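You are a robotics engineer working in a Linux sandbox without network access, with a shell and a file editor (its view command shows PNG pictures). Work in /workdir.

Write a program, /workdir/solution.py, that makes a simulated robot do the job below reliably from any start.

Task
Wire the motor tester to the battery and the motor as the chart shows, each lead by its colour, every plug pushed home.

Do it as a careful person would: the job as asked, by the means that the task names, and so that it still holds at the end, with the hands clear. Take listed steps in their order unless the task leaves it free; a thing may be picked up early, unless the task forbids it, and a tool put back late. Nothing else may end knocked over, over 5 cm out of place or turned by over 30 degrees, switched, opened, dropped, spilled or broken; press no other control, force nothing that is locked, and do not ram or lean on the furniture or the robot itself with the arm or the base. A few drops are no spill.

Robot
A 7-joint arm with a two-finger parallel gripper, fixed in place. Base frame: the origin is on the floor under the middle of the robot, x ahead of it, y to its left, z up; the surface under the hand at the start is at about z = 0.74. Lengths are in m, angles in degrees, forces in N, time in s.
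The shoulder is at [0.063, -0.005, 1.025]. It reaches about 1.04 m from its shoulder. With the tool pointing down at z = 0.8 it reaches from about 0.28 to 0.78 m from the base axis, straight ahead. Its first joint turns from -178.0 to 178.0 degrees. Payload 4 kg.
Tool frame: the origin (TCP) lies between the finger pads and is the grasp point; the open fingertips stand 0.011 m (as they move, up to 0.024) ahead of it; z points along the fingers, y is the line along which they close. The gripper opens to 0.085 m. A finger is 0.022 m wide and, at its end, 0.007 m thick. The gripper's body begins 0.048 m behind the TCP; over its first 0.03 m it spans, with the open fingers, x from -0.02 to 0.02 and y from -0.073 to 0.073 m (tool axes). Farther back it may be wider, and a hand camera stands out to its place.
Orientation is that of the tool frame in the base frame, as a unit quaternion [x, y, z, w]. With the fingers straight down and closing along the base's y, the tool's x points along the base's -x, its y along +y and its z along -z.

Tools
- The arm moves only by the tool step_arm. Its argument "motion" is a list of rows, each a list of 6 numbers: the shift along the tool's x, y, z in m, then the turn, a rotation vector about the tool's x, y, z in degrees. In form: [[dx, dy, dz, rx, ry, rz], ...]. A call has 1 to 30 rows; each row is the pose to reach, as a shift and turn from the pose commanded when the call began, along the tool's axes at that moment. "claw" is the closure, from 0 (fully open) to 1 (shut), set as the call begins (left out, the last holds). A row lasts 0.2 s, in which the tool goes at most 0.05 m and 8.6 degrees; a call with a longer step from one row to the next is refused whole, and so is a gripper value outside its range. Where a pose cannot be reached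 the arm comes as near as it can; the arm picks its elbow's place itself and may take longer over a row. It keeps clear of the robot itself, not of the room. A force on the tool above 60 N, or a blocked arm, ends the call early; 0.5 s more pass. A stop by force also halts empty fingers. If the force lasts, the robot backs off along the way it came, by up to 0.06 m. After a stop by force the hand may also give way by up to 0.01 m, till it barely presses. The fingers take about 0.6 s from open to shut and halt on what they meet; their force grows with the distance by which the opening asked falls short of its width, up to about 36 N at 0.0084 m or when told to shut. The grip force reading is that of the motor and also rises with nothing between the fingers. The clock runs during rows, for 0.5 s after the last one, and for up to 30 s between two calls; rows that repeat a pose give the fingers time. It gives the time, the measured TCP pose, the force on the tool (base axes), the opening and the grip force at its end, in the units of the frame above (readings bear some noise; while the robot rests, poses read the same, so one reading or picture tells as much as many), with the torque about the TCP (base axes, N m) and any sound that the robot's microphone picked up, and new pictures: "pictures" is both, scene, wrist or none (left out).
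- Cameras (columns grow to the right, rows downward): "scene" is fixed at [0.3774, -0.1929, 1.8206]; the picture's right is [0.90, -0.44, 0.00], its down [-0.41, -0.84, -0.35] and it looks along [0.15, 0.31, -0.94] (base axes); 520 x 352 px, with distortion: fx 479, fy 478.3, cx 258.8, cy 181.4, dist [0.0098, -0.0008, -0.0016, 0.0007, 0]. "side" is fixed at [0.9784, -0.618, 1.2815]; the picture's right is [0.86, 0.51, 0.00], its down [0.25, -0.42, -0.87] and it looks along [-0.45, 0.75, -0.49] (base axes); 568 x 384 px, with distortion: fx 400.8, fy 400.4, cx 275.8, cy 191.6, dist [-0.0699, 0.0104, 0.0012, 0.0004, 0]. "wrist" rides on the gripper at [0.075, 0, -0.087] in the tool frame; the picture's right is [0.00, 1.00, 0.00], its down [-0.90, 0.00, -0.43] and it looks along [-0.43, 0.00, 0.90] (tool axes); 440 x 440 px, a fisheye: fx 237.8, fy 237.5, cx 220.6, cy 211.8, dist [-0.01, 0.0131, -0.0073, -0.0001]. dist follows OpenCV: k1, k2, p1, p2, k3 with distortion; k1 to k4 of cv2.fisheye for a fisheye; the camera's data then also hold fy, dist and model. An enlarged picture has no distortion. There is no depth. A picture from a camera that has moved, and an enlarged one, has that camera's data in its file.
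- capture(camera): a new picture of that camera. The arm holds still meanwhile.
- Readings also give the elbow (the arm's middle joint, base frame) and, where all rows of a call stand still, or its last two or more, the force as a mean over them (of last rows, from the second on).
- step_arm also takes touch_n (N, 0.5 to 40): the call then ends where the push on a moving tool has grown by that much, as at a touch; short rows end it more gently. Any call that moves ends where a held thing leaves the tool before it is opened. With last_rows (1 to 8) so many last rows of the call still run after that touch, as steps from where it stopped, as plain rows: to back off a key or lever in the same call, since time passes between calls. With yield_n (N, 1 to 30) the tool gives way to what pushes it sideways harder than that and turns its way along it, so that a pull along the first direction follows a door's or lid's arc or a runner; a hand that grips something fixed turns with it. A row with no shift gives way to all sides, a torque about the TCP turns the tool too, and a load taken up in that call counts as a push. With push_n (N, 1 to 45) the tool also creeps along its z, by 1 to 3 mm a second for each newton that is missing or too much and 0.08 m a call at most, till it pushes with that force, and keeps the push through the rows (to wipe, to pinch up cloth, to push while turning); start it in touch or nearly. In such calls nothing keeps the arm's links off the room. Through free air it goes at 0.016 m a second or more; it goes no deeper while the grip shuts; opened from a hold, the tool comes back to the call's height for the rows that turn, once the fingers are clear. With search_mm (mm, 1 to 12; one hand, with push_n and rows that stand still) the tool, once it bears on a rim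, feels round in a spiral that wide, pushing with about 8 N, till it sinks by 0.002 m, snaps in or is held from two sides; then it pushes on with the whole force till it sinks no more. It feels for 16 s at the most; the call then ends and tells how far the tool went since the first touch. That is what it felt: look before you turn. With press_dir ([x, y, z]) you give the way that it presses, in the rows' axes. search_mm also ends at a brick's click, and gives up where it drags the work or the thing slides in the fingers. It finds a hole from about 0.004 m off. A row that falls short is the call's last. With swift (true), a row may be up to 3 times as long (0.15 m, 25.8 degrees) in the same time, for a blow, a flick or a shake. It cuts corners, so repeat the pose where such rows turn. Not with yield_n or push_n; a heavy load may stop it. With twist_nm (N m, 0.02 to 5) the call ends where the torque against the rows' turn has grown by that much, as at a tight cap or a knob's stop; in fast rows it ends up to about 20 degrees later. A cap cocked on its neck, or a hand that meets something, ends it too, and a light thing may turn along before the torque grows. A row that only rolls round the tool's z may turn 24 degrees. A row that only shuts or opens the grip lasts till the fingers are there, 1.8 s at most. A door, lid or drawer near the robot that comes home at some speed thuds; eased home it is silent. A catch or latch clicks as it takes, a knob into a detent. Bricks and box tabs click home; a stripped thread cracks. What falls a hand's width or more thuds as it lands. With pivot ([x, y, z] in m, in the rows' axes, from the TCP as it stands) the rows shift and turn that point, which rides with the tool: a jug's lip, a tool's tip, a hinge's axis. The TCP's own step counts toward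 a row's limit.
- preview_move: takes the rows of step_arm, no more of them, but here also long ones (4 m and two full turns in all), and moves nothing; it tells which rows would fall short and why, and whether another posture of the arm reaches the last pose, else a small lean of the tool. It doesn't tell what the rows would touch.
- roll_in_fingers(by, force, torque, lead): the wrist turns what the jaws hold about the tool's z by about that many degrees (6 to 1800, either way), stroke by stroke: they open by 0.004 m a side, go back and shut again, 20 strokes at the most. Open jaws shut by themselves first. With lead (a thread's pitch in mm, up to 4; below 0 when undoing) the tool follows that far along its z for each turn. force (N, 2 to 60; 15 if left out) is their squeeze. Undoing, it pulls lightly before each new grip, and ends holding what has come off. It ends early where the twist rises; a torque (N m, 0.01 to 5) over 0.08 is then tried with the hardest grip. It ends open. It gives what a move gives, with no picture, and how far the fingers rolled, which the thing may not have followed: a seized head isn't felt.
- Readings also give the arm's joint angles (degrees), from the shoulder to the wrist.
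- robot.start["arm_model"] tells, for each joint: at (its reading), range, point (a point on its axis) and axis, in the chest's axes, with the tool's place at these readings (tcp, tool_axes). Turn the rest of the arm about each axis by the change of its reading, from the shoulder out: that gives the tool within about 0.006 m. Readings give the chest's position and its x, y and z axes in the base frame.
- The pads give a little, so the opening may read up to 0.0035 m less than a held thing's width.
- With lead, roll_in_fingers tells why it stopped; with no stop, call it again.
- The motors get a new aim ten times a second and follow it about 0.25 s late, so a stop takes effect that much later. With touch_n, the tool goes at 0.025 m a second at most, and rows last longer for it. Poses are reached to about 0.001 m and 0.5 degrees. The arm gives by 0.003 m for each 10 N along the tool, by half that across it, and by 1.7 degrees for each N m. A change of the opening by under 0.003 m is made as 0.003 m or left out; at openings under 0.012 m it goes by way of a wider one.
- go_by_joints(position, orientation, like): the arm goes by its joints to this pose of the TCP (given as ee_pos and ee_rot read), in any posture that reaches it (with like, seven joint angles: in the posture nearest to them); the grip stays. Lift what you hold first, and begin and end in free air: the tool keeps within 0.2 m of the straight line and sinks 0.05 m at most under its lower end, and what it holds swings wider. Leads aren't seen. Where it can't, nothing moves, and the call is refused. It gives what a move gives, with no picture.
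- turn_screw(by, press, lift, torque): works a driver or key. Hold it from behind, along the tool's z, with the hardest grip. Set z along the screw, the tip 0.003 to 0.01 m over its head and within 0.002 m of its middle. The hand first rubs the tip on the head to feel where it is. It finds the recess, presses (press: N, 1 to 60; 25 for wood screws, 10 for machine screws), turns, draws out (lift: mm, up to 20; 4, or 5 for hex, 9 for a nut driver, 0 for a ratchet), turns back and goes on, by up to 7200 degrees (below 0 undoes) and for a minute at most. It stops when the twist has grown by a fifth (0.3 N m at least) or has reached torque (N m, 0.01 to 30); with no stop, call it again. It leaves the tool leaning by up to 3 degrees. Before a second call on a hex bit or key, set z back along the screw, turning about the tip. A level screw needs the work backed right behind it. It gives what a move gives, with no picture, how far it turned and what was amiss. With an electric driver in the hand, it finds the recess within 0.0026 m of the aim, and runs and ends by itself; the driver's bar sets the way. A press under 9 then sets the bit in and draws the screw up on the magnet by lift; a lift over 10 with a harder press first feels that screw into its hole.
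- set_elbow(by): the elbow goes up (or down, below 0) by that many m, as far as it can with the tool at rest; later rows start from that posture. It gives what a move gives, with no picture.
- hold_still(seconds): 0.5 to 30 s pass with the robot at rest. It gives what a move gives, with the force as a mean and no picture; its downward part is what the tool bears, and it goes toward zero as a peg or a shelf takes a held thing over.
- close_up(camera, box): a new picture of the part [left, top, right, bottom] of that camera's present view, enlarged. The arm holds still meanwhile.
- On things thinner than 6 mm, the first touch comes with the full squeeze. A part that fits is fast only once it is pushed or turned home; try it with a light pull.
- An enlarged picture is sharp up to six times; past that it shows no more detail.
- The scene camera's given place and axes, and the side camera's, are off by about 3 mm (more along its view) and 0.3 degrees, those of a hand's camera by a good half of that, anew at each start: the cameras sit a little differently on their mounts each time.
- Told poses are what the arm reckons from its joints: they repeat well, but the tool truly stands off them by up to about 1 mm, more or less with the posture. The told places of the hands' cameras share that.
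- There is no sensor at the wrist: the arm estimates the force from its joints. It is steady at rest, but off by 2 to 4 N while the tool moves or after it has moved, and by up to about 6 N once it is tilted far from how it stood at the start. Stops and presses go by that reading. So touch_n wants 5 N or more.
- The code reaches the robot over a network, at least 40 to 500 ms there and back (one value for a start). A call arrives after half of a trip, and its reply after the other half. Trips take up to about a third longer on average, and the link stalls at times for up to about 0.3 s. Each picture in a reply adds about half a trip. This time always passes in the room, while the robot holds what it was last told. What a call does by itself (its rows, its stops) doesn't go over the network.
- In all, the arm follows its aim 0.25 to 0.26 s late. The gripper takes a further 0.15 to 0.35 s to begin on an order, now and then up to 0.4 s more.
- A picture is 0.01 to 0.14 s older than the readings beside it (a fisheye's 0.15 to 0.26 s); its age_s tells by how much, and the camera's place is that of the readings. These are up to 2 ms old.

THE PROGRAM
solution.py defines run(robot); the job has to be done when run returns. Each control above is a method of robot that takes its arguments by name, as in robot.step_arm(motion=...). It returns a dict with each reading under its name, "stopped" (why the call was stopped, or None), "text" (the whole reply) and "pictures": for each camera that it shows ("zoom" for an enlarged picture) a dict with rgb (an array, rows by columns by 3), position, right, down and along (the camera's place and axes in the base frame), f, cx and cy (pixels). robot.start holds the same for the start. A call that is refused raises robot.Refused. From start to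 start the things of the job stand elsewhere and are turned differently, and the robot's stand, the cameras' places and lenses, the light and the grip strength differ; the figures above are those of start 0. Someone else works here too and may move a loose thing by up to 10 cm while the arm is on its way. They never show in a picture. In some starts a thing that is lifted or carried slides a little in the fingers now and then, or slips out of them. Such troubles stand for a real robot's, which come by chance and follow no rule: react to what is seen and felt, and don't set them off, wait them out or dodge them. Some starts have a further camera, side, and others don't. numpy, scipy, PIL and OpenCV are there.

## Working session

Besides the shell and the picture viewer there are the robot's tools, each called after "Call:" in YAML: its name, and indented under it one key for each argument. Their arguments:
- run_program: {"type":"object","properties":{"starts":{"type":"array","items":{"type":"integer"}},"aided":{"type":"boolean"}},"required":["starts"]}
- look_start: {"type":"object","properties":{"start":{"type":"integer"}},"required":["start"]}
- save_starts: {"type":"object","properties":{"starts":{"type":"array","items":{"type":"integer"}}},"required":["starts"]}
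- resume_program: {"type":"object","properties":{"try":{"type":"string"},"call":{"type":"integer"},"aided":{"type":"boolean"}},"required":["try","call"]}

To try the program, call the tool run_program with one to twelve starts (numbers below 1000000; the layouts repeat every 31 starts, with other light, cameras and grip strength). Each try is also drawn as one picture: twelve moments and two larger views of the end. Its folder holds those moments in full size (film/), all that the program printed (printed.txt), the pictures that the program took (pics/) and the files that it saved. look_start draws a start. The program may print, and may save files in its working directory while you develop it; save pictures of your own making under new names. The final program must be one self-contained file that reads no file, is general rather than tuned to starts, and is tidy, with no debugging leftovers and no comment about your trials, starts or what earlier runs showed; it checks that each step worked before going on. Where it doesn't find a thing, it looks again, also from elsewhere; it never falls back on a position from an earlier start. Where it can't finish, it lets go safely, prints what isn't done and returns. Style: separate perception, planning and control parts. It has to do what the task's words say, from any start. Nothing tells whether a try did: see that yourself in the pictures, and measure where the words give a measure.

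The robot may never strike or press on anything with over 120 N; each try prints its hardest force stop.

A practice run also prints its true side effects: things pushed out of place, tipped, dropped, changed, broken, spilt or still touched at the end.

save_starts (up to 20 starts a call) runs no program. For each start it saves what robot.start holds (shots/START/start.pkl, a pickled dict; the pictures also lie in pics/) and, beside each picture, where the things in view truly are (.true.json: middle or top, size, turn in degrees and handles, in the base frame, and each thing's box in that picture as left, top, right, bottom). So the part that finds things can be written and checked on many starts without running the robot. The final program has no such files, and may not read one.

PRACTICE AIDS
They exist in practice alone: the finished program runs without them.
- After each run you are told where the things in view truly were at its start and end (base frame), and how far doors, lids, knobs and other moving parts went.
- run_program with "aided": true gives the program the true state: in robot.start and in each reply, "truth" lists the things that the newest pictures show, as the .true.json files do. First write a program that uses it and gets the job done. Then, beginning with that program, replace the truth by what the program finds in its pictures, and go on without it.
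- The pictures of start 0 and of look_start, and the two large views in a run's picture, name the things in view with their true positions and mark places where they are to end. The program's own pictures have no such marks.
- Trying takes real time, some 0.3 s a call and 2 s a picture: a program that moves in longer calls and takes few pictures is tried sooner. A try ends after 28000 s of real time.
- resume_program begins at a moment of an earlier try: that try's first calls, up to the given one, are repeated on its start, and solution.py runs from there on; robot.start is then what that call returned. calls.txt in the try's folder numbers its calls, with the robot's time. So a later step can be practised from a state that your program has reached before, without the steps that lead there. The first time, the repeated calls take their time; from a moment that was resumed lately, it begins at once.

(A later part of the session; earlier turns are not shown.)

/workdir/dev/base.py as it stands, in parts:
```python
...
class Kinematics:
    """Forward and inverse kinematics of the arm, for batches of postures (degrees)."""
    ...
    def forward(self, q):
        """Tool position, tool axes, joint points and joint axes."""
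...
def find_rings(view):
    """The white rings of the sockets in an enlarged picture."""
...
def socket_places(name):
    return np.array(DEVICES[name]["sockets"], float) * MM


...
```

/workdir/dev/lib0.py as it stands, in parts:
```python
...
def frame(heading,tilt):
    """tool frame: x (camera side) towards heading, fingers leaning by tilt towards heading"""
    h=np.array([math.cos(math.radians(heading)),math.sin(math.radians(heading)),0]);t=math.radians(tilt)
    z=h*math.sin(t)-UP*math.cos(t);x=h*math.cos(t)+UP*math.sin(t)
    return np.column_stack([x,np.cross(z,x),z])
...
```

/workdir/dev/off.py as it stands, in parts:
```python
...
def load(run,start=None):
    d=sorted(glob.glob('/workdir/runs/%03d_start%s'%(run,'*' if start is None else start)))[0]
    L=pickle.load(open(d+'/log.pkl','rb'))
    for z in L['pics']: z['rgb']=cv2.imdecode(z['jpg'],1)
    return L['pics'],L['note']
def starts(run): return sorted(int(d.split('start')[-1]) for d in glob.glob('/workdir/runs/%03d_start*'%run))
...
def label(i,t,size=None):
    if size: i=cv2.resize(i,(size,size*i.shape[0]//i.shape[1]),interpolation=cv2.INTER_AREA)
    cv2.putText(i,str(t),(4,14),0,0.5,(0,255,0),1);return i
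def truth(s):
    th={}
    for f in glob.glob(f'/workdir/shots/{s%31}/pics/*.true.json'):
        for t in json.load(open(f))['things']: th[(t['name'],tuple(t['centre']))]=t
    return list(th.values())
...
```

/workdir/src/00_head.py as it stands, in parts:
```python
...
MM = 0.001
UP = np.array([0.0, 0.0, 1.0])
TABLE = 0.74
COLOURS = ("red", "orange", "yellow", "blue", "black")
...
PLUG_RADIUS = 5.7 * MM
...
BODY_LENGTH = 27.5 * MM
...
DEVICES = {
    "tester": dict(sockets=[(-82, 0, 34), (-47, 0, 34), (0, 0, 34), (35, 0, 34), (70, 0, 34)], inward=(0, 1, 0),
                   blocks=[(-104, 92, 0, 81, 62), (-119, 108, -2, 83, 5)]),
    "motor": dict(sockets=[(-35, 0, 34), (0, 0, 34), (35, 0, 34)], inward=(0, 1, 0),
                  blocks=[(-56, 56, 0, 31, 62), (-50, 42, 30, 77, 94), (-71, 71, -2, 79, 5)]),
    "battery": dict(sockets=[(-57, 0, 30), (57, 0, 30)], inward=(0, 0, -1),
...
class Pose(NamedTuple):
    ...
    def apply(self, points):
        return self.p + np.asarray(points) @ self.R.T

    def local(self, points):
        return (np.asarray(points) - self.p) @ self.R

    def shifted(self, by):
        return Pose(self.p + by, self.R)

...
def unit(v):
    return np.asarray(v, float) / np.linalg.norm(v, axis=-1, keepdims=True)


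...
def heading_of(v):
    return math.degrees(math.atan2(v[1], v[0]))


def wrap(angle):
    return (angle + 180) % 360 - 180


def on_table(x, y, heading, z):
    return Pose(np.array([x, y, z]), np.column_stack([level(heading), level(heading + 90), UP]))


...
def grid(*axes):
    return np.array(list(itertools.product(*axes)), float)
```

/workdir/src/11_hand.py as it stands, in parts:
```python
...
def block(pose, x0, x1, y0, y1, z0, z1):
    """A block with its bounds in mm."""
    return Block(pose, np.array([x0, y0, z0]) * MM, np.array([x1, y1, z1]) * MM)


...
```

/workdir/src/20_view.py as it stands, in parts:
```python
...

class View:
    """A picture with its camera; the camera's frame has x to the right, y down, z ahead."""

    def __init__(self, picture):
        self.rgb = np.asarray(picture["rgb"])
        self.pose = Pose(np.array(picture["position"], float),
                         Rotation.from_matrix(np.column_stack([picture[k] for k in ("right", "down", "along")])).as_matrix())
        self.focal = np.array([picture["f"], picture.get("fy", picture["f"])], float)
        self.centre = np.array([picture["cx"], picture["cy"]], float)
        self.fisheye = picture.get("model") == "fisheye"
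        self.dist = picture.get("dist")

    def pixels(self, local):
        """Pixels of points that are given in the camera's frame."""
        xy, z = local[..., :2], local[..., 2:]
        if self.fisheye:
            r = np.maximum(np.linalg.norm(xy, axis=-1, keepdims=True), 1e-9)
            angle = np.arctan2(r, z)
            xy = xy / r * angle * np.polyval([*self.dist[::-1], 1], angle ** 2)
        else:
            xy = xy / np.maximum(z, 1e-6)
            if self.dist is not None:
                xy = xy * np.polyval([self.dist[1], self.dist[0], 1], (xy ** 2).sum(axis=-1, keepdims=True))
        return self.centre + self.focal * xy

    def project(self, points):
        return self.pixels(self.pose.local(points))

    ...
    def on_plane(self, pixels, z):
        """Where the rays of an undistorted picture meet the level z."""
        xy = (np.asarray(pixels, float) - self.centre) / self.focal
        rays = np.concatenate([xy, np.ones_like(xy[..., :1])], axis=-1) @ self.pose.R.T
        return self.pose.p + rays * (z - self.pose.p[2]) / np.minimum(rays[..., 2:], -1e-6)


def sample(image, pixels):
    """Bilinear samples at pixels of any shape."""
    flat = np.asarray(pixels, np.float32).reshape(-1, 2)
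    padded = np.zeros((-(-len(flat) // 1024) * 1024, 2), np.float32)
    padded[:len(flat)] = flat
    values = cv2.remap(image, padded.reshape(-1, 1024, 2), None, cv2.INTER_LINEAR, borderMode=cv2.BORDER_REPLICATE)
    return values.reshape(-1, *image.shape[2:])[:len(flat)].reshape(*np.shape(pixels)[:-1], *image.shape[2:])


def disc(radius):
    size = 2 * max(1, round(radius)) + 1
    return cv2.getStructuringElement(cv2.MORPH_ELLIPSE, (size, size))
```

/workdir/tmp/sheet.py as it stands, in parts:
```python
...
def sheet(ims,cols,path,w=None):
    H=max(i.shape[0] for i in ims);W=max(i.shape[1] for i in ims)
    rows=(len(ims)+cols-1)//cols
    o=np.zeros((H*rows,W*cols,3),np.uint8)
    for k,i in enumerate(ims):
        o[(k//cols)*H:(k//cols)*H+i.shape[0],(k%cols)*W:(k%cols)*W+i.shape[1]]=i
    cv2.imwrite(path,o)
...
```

View /workdir/tmp/a.png

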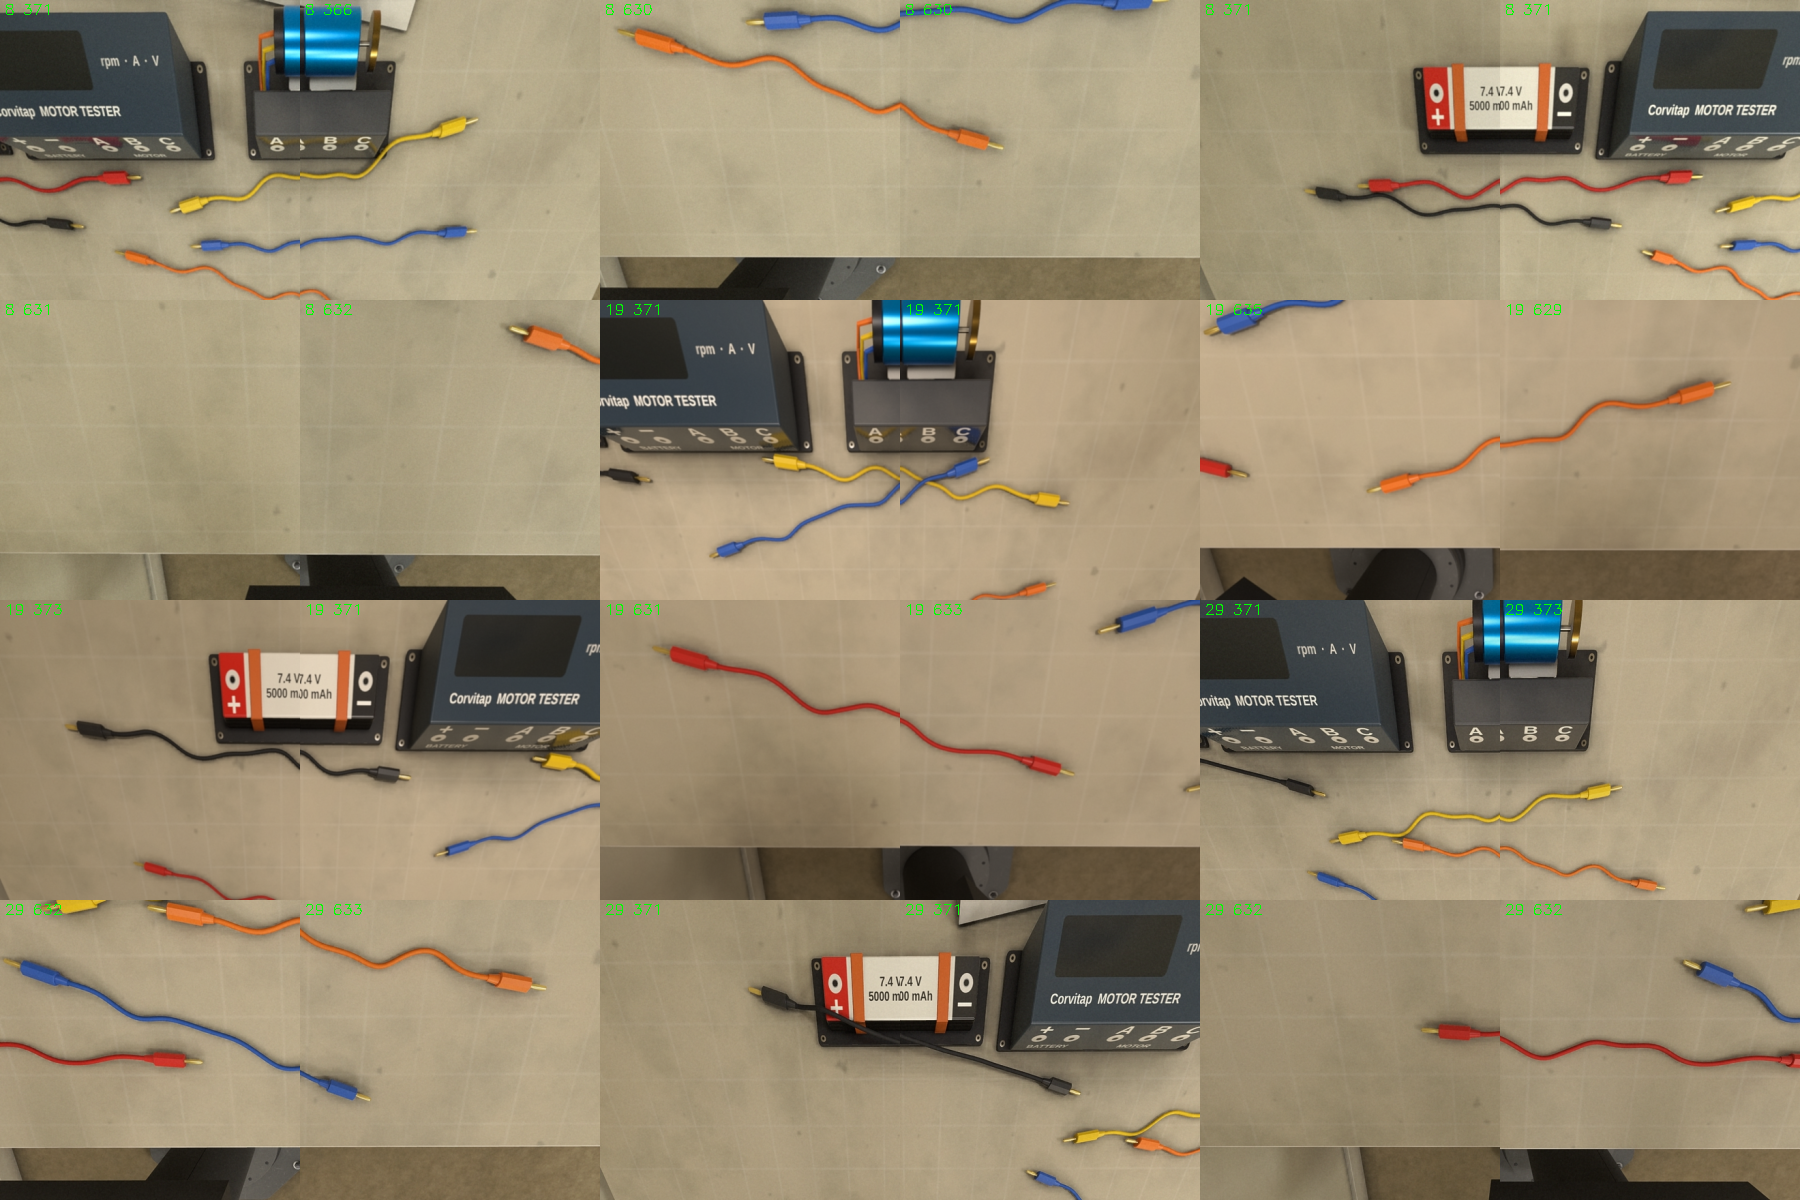

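```bash
cd /workdir && python - <<'E'
s=open('src/20_view.py').read()
s=s.replace('''class View:
    """A picture with its camera; the camera's frame has x to the right, y down, z ahead."""

    def __init__(self, picture):
        self.rgb = np.asarray(picture["rgb"])
        self.pose = Pose(np.array(picture["position"], float),
                         Rotation.from_matrix(np.column_stack([picture[k] for k in ("right", "down", "along")])).as_matrix())
        self.focal = np.array([picture["f"], picture.get("fy", picture["f"])], float)
        self.centre = np.array([picture["cx"], picture["cy"]], float)
        self.fisheye = picture.get("model") == "fisheye"
        self.dist = picture.get("dist")
''','''class View:
    """A picture with its camera; the camera's frame has x to the right, y down, z ahead."""

    def __init__(self, picture):
        axes = np.column_stack([picture[key] for key in ("right", "down", "along")])
        self.rgb = np.asarray(picture["rgb"])
        self.pose = Pose(np.array(picture["position"], float), Rotation.from_matrix(axes).as_matrix())
        self.focal = np.array([picture["f"], picture.get("fy", picture["f"])], float)
        self.centre = np.array([picture["cx"], picture["cy"]], float)
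        self.fisheye = picture["dist"] if picture.get("model") == "fisheye" else None
''')
s=s.replace('''        if self.fisheye:
            r = np.maximum(np.linalg.norm(xy, axis=-1, keepdims=True), 1e-9)
            angle = np.arctan2(r, z)
            xy = xy / r * angle * np.polyval([*self.dist[::-1], 1], angle ** 2)
        else:
            xy = xy / np.maximum(z, 1e-6)
            if self.dist is not None:
                xy = xy * np.polyval([self.dist[1], self.dist[0], 1], (xy ** 2).sum(axis=-1, keepdims=True))
        return self.centre + self.focal * xy
''','''        if self.fisheye is None:
            return self.centre + self.focal * xy / np.maximum(z, 1e-6)
        r = np.maximum(np.linalg.norm(xy, axis=-1, keepdims=True), 1e-9)
        angle = np.arctan2(r, z)
        return self.centre + self.focal * xy / r * angle * np.polyval([*self.fisheye[::-1], 1], angle ** 2)
''')
s=s.replace('''def sample(image, pixels):''','''    def covered(self, blocks):
        """The mask of the pixels that the blocks hide."""
        mask = np.zeros(self.rgb.shape[:2], np.uint8)
        for corners in (b.corners() for b in blocks):
            if self.pose.local(corners)[:, 2].min() > 0.02:
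                cv2.fillConvexPoly(mask, cv2.convexHull(self.project(corners).round().astype(np.int32)), 1)
        return mask > 0


def sample(image, pixels):''').replace("-1e-6)\n\n\n    def covered","-1e-6)\n\n    def covered")
open('src/20_view.py','w').write(s)
E
cat > src/23_plugs.py <<'E'
# ---- Leads and plugs -------------------------------------------------------------------

HUES = {"red": -2, "orange": 29, "yellow": 78, "blue": -108}
LYING = TABLE + PLUG_RADIUS


class Plug(NamedTuple):
    """The middle of the front of a plug's body, and the way its pin points."""
    front: np.ndarray
    axis: np.ndarray

    def at(self, along):
        return self.front + along * self.axis

    @property
    def middle(self):
        return self.at(-BODY_LENGTH / 2)


def balanced(rgb):
    """The picture's colours in units of its plain, light background."""
    pixels = rgb[::3, ::3].reshape(-1, 3).astype(np.float32)
    high, low = pixels.max(axis=1), pixels.min(axis=1)
    plain = (low > 0.55 * high) & (high > 0.55 * np.percentile(high, 90))
    return rgb.astype(np.float32) / np.maximum(np.median(pixels[plain] if plain.any() else pixels, axis=0), 1)


def ramp(values, zero, one):
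    return np.clip((values - zero) / (one - zero), 0, 1)


def shades(colours):
    """For each lead's colour, for the pins' gold and for any of them, how much each pixel shows it (0 to 1)."""
    colours = cv2.GaussianBlur(colours, (0, 0), 0.7)
    red, green, blue = np.moveaxis(colours, 2, 0)
    light = colours.max(axis=2)
    purity = np.hypot(red - green, green - blue) / (light + 0.15)
    hue = np.degrees(np.arctan2(green - blue, red - green))
    offsets = {name: np.abs(wrap(hue - value)) for name, value in HUES.items()}
    nearest = np.min(list(offsets.values()), axis=0)
    coloured = ramp(purity, 0.16, 0.34)
    maps = {name: coloured * ramp(offset - nearest, 8, 0) for name, offset in offsets.items()}
    plain = ((light > 0.6) & (purity < 0.12)).astype(np.float32)
    size = (max(light.shape) // 4 | 1,) * 2
    background = (cv2.blur(light * plain, size) + 0.02) / (cv2.blur(plain, size) + 0.02)
    maps["black"] = ramp(light / background, 0.7, 0.5) * (1 - coloured)
    maps["gold"] = np.maximum(ramp(purity, 0.08, 0.2) * ramp(offsets["yellow"], 40, 25), ramp(light / background, 1.15, 1.3))
    maps["any"] = np.maximum(coloured, maps["black"])
    return {name: values.astype(np.float32) for name, values in maps.items()}


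class Sight:
    """What a view shows of the leads."""

    def __init__(self, view, colours=None):
        self.view = view
        self.maps = shades(balanced(view.rgb) if colours is None else colours)

    def shows(self, name, points):
        pixels = self.view.project(points)
        return sample(self.maps[name], pixels) * self.view.inside(pixels)


def from_above(tiles, frame, half_size):
    """Joins pictures taken from one place into a sight straight down on the area round the frame's origin."""
    eye = tiles[0].pose.p
    focal = (eye[2] - LYING) / (0.7 * MM)
    width, height = (2 * np.array(half_size) / (0.7 * MM)).astype(int)
    offset = frame.local(eye)[:2] * [1, -1] / (0.7 * MM)
    view = View(dict(rgb=np.ones((height, width, 3), np.float32), position=eye, right=frame.R[:, 0], down=-frame.R[:, 1],
                     along=-UP, f=focal, cx=width / 2 + offset[0], cy=height / 2 + offset[1]))
    points = view.on_plane(np.dstack(np.meshgrid(np.arange(width), np.arange(height))), LYING)
    for tile in sorted(tiles, key=lambda tile: tile.focal[0]):
        pixels = tile.project(points)
        inside = tile.inside(pixels, 2)
        view.rgb[inside] = sample(balanced(tile.rgb), pixels[inside])
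    return Sight(view, view.rgb)


def plug_outline():
    """Points on a plug's outline: along, across (mm), the outward way, the depth of an end face, and the weight."""
    body = [(s, 5.9, 0, 1, 0, 1) for s in np.linspace(-25.5, -2, 7)]
    body += [(0, 3.4, 1, 0, 4.4, 0.8), (0, 4.6, 1, 0, 3.3, 0.8), (-27.5, 4.9, -1, 0, -3, 0.8)]
    body += [(-32, 3.2, 0, 1, 0, 0.7), (-35, 2.7, 0, 1, 0, 0.7), (-40, 2, 0, 1, 0, 0.5), (-44, 2, 0, 1, 0, 0.5)]
    pin = [(s, 2, 0, 1, 0, 0.6) for s in (4, 7, 10, 13)] + [(16, 0.3, 1, 0, 0, 1.2)]
    return [np.vstack([half, np.array(half) * [1, -1, 1, -1, 1, 1]]) for half in (body, pin)]


BODY_OUTLINE, PIN_OUTLINE = plug_outline()


def outline_match(sight, colour, fronts, axes, gaps):
    """For each pose of a plug, the contrast (up to 1) across its outline, sampled at the gaps (mm) from it."""
    rays = unit(fronts - BODY_LENGTH / 2 * axes - sight.view.pose.p)
    across = np.cross(axes, rays)
    slant = np.abs((axes * rays).sum(axis=1)) / np.linalg.norm(across, axis=1)
    total = 0
    for name, outline in ((colour, BODY_OUTLINE), ("gold", PIN_OUTLINE)):
        s, y, out_s, out_y, depth, weight = outline.T
        for gap, sign in itertools.product(gaps, (-1, 1)):
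            step = gap if sign > 0 else -np.minimum(gap, np.where(out_s, gap, np.abs(y) - 0.6))
            along = s + step * out_s + slant[:, None] * depth
            points = along[..., None] * axes[:, None] + (y + step * out_y)[:, None] * unit(across)[:, None]
            total = total - sign * sight.shows(name, fronts[:, None] + MM * points) @ weight
    return total / len(gaps) / (BODY_OUTLINE[:, 5].sum() + PIN_OUTLINE[:, 5].sum())


def climb(score, start, steps, halvings):
    """The parameters with the best score near the start, and that score; score takes a batch."""
    moves = grid(*[(0, -step, step) if step else (0,) for step in steps])
    best = np.array(start, float)
    for _ in range(halvings + 1):
        for _ in range(12):
            values = score(best + moves)
            best = best + moves[values.argmax()]
            if values.argmax() == 0:
                break
        moves = moves / 2
    return best, values.max()


def plugs_of(x):
    """Fronts and axes from rows of the body's middle, its heading and its pitch."""
    heading, pitch = np.radians(x[:, 3:].T)
    axes = np.column_stack([np.cos(heading) * np.cos(pitch), np.sin(heading) * np.cos(pitch), np.sin(pitch)])
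    return x[:, :3] + BODY_LENGTH / 2 * axes, axes


def find_plugs(sight, colour, devices):
    """The plugs of a colour that a sight shows off the devices, each with its match, taken to lie flat."""
    view = sight.view
    solid = cv2.morphologyEx((sight.maps[colour] > 0.5).astype(np.uint8), cv2.MORPH_CLOSE, disc(1))
    solid[view.covered(devices)] = 0
    pixel = view.pose.local(view.on_plane(np.array(solid.shape[::-1]) / 2, LYING))[2] / view.focal[0]
    thickness = cv2.distanceTransform(solid, cv2.DIST_L2, 5) * pixel
    rows, cols = np.nonzero((thickness > 3.6 * MM) & (thickness < 11 * MM))
    seeds = []
    for k in np.argsort(np.abs(thickness[rows, cols] - 6 * MM))[:4000]:
        point = view.on_plane([cols[k], rows[k]], LYING)
        if not seeds or np.linalg.norm(seeds - point, axis=1).min() > 3.5 * MM:
            seeds.append(point)
    if not seeds:
        return []

    def score(x):
        return outline_match(sight, colour, *plugs_of(x), gaps=(1.2, 2.6))

    x = np.array([[*seed, heading, 0] for seed in seeds[:400] for heading in range(0, 360, 10)])
    values, found = outline_match(sight, colour, *plugs_of(x), gaps=(3,)), []
    for _ in range(8):
        if values.max() < 0.25:
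            break
        start = x[values.argmax()]
        best, match = climb(score, start, (2 * MM, 2 * MM, 0, 5, 0), 2)
        values[(np.linalg.norm(x[:, :3] - best[:3], axis=1) < 12 * MM) & (np.abs(wrap(x[:, 3] - start[3])) < 90)] = 0
        values[values.argmax()] *= np.linalg.norm(x[values.argmax()] - start) > 0
        found.append((match, Plug(*np.concatenate(plugs_of(best[None])))))
    found.sort(key=lambda item: -item[0])
    return [(match, plug) for k, (match, plug) in enumerate(found)
            if all(np.linalg.norm(plug.middle - other.middle) > 15 * MM for _, other in found[:k])]


def fit_plug(sights, colour, plug):
    """The plug's pose in space from sights that were taken from different places, and its match."""
    def score(gaps):
        return lambda x: np.mean([outline_match(sight, colour, *plugs_of(x), gaps) for sight in sights], axis=0)

    start = [*plug.middle, heading_of(plug.axis), math.degrees(math.asin(plug.axis[2]))]
    rough, _ = climb(score((1.2, 2.6)), start, (1.5 * MM, 1.5 * MM, 4 * MM, 4, 8), 1)
    free, match = climb(score((0.4, 0.9, 1.6)), rough, (0.5 * MM, 0.5 * MM, 1.5 * MM, 1.5, 4), 2)
    if free[2] < LYING + 1.5 * MM:
        flat = [*free[:2], LYING, free[3], 0]
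        free, match = climb(score((0.4, 0.9, 1.6)), flat, (0.5 * MM, 0.5 * MM, 0, 1.5, 0), 2)
    return match, Plug(*np.concatenate(plugs_of(free[None])))


E
cat > dev/t_pl.py <<'E'
from dev.off import *
import time
np.set_printoptions(precision=1,suppress=True,linewidth=200)
ims=[]
for s in starts(13):
    P,N=load(13,s);poses={k:Pose(*v) for k,v in N['poses'].items()};T=poses['tester']
    blocks=[block(poses[k],*b[:4],0,b[4]) for k in poses for b in DEVICES[k]['blocks']]
    V=[view(z,N['err']) for z in P if z['tag']=='over']
    for k,x in enumerate((0.2,-0.22)):
        t0=time.time();S=from_above(V[4*k:4*k+4],T.shifted(T.R@[x,-0.11,0]),(0.29,0.22))
        i=np.clip(S.view.rgb[:,:,::-1]*150,0,255).astype(np.uint8).copy();i[S.view.covered(blocks)]//=2
        for c in COLOURS:
            tr=[np.array(t['centre']) for t in truth(s) if t['name']==c+' plug']
            for m,p in find_plugs(S,c,blocks):
                e=min((p.at(-0.010)-t for t in tr),key=np.linalg.norm)
                print(s,k,c,round(m,2),(np.array([e@p.axis,np.cross(p.axis,e)[2]])*1e3) if np.linalg.norm(e)<0.01 else 'FALSE',end='; ')
                a,b=S.view.project(np.array([p.at(-0.0275),p.at(0.016)])).astype(int);cv2.arrowedLine(i,tuple(a),tuple(b),(0,255,0) if m>0.5 else (255,0,255),1)
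        print('t',round(time.time()-t0,1));ims.append(label(i,s,700))
sheet(ims,2,'tmp/a.png')
E
python -m dev.t_pl
```

```text
8 0 red 0.96 [-0.8  0. ]; 8 0 red 0.5 FALSE; 8 0 orange 0.99 [0.1 0.3]; 8 0 orange 0.98 [-0.   0.3]; 8 0 yellow 0.93 [ 1.2 -0.2]; 8 0 yellow 0.89 [-0.7  0.8]; 8 0 blue 0.98 [0.6 0.2]; 8 0 blue 0.88 [0.2 0.7]; 8 0 blue 0.56 FALSE; 8 0 black 0.35 FALSE; 8 0 black 0.34 FALSE; 8 0 black 0.33 FALSE; 8 0 black 0.29 FALSE; 8 0 black 0.28 FALSE; t 0.6
8 1 red 0.95 [ 0.8 -0.1]; 8 1 red 0.93 [-0.7  0.9]; 8 1 red 0.5 FALSE; 8 1 red 0.42 FALSE; 8 1 orange 0.96 [ 0.7 -1. ]; 8 1 yellow 0.49 [ 1.3 -1.3]; 8 1 black 0.9 [-0.8  0.6]; 8 1 black 0.88 [1.2 0.1]; t 0.5
19 0 red 0.71 [-1.2  1.6]; 19 0 orange 0.97 [ 0.9 -2.6]; 19 0 orange 0.96 [-0.2  2.1]; 19 0 yellow 0.9 [-0.7  1.4]; 19 0 yellow 0.88 [ 2.2 -2.3]; 19 0 blue 0.98 [ 1.  -2.7]; 19 0 blue 0.93 [-0.8  2. ]; 19 0 blue 0.57 FALSE; 19 0 blue 0.52 FALSE; 19 0 black 0.37 FALSE; 19 0 black 0.35 FALSE; 19 0 black 0.35 FALSE; 19 0 black 0.31 FALSE; 19 0 black 0.3 FALSE; t 0.6
19 1 red 0.99 [ 2.8 -0.2]; 19 1 red 0.99 [-1.9  0.3]; 19 1 yellow 0.45 [3.  0.6]; 19 1 blue 0.92 [ 2.1 -1.6]; 19 1 blue 0.51 FALSE; 19 1 black 0.88 [ 2.9 -0. ]; 19 1 black 0.78 [-2.3 -0.3]; 19 1 black 0.39 FALSE; 19 1 black 0.38 FALSE; t 0.6
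29 0 red 0.97 [-0.3  0.1]; 29 0 orange 0.97 [0.3 0.3]; 29 0 orange 0.96 [-0.7 -0.5]; 29 0 orange 0.51 FALSE; 29 0 yellow 0.94 [-0.3  0.3]; 29 0 yellow 0.93 [-0.8 -0.5]; 29 0 blue 0.99 [0.1 0.5]; 29 0 blue 0.97 [-0.2 -0.6]; 29 0 black 0.93 [ 0.6 -0.1]; 29 0 black 0.35 FALSE; 29 0 black 0.33 FALSE; t 0.6
29 1 red 0.99 [0.3 0.2]; 29 1 red 0.42 FALSE; 29 1 yellow 0.97 [-0.3  0.7]; 29 1 blue 0.95 [-0.7  0.8]; 29 1 black 0.75 [1.1 0.7]; 29 1 black 0.44 FALSE; t 0.6
```

View /workdir/tmp/a.png

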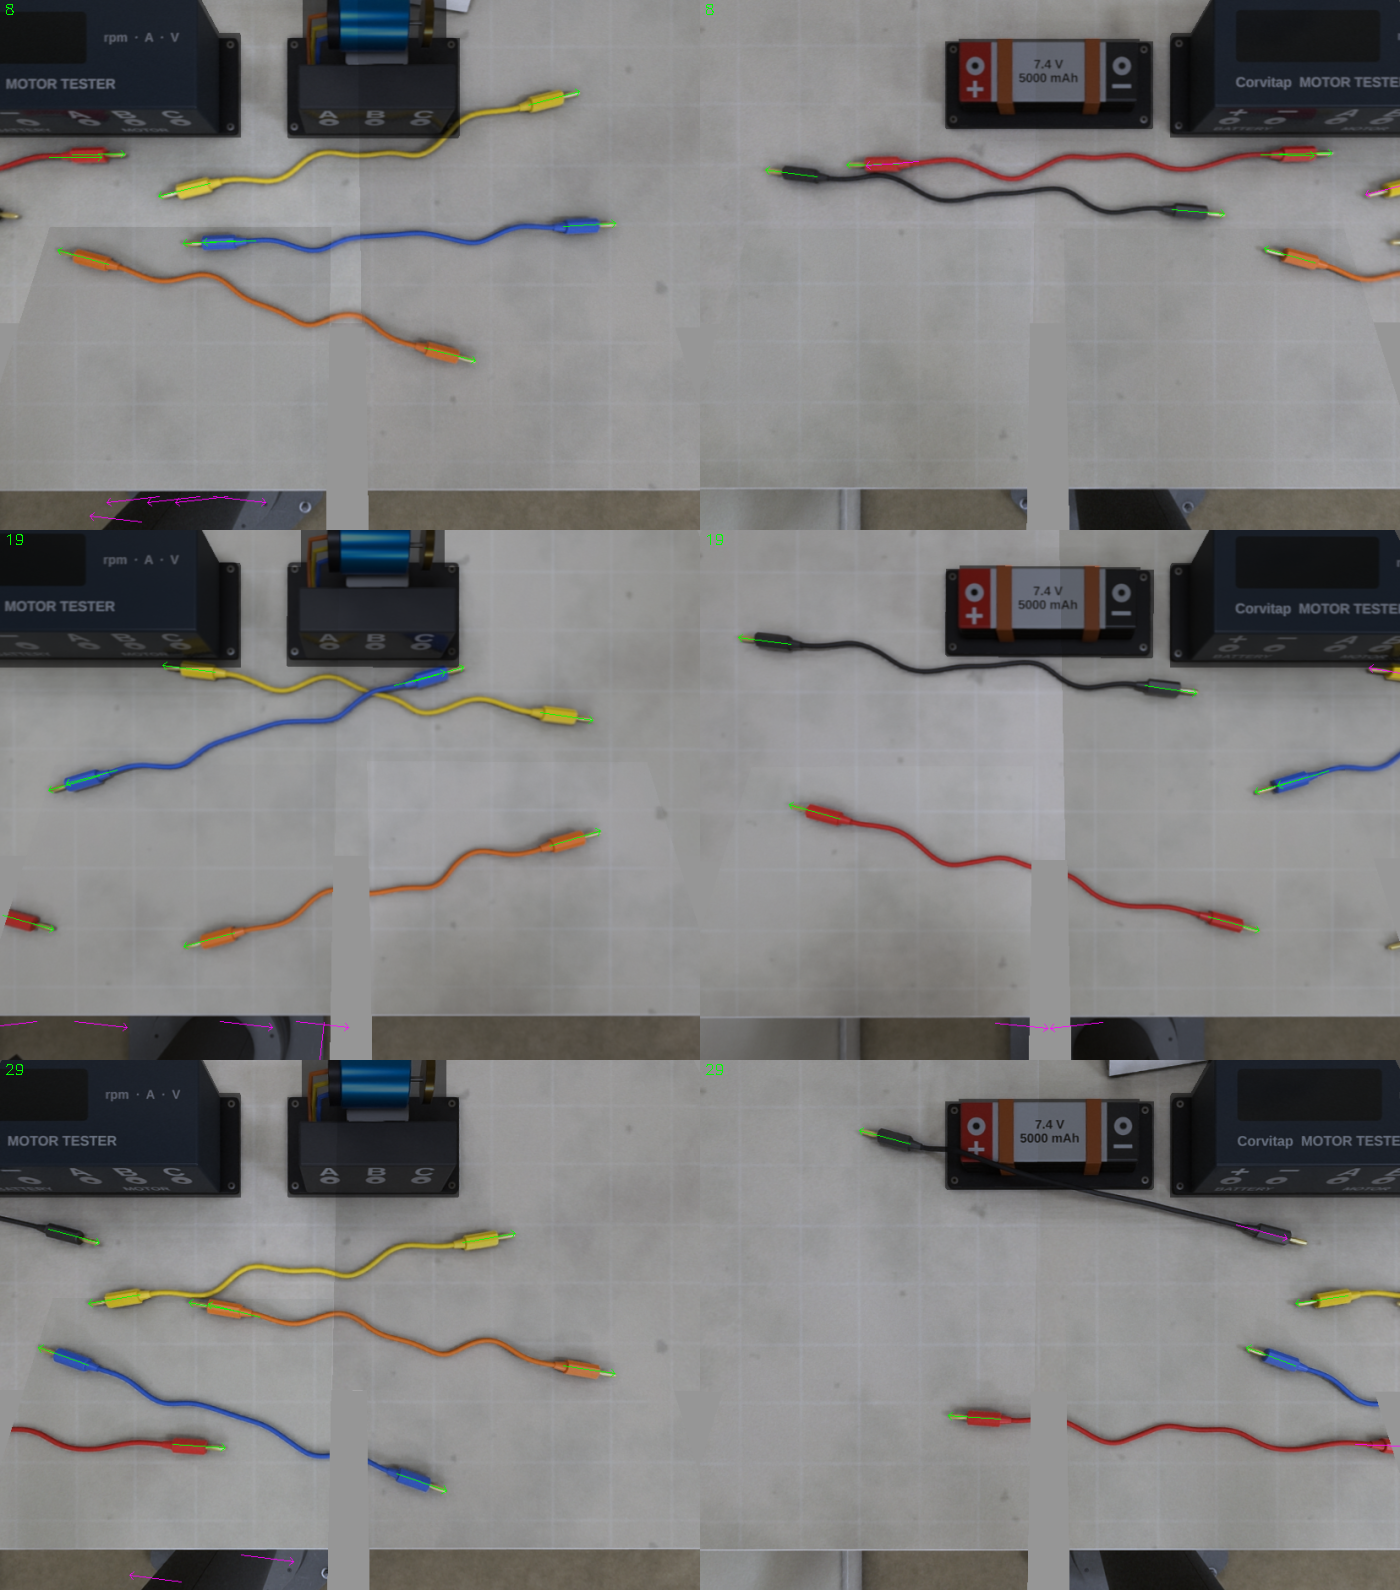

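```bash
cd /workdir && cat > dev/t_ba2.py <<'E'
from dev.off import *
np.set_printoptions(precision=2,suppress=True,linewidth=200)
for s in (19,8):
  for mode in ('joint','none'):
    P,N=load(13,s);rough={k:Pose(*v) for k,v in N['poses'].items()};K=Kinematics(start(s))
    S=[]
    for z in P:
        if z['tag'] not in('dev',): continue
        v=View(z);_,_,pts,ax=K.forward(z['q'][None])
        for r in find_rings(v):
            for k,p in rough.items():
                for pl in socket_places(k):
                    if np.linalg.norm((r.point-p.apply(pl))[:2])<0.007: S.append((k,pl,r,pts[0],ax[0]))
    def unpack(x):
        return {name:on_table(*(p.p[:2]+MM*x[4*k:4*k+2]),heading_of(p.R[:,0])+x[4*k+2],TABLE+MM*x[4*k+3]) for k,(name,p) in enumerate(rough.items())},Pose(MM*x[12:15],Rotation.from_rotvec(x[15:18],degrees=True).as_matrix()),np.radians(x[18:25])
    def miss(x):
        poses,err,dq=unpack(x);o=[]
        for k,pl,r,pts,ax in S:
            w=poses[k].apply(pl);w=w-dq@np.cross(ax,w-pts);l=err.local(r.view.pose.local(w));o.append((r.view.pixels(l)-r.pixel)*l[2]/r.view.focal)
        return np.array(o)
    sp=np.array([30,30,20,0.5]*3+[1.2]*3+[0.15]*3+[0.1 if mode=='joint' else 1e-5]*7)
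    f=least_squares(lambda x:np.append(miss(x)/0.0003,x/sp),0*sp,x_scale=sp,loss='soft_l1')
    print(s,mode,'rms',np.sqrt((miss(f.x)**2).mean())*1e3,'max',np.abs(miss(f.x)).max()*1e3,'\n',f.x[:12],f.x[12:18],f.x[18:])
E
python -m dev.t_ba2
```

```text
19 joint rms 0.07795504791613571 max 0.1855259884825369 
 [ 2.88 -0.61  0.14  0.03  1.74 -1.55  0.59  0.02  2.72 -1.49  0.25 -0.05] [-0.05  0.33  0.57 -0.02  0.03  0.02] [ 0.    0.07  0.19 -0.12  0.01  0.22 -0.  ]
19 none rms 0.7789944601566335 max 1.9306806759957986 
 [-0.45  0.14  0.4   0.26  0.02  0.23  0.59 -0.02 -0.18  0.27  0.37 -0.13] [ 0.27  0.39  0.13  0.03 -0.19 -0.09] [-0.  0.  0. -0. -0.  0.  0.]
8 joint rms 0.06631347945370875 max 0.1551097799460799 
 [-0.25  0.21 -0.01 -0.02 -0.45  0.33  0.01  0.07 -0.08  0.67 -0.06 -0.07] [-1.19 -2.   -2.85  0.03 -0.11  0.06] [-0.    0.07 -0.03  0.01 -0.04 -0.02 -0.03]
8 none rms 0.15253821452010838 max 0.5086893989396594 
 [ 0.02 -0.01 -0.05 -0.19  0.01 -0.03 -0.03  0.23  0.04 -0.02 -0.05 -0.15] [-1.03 -2.43 -2.39 -0.01 -0.19  0.11] [ 0.  0.  0.  0. -0. -0. -0.]
```

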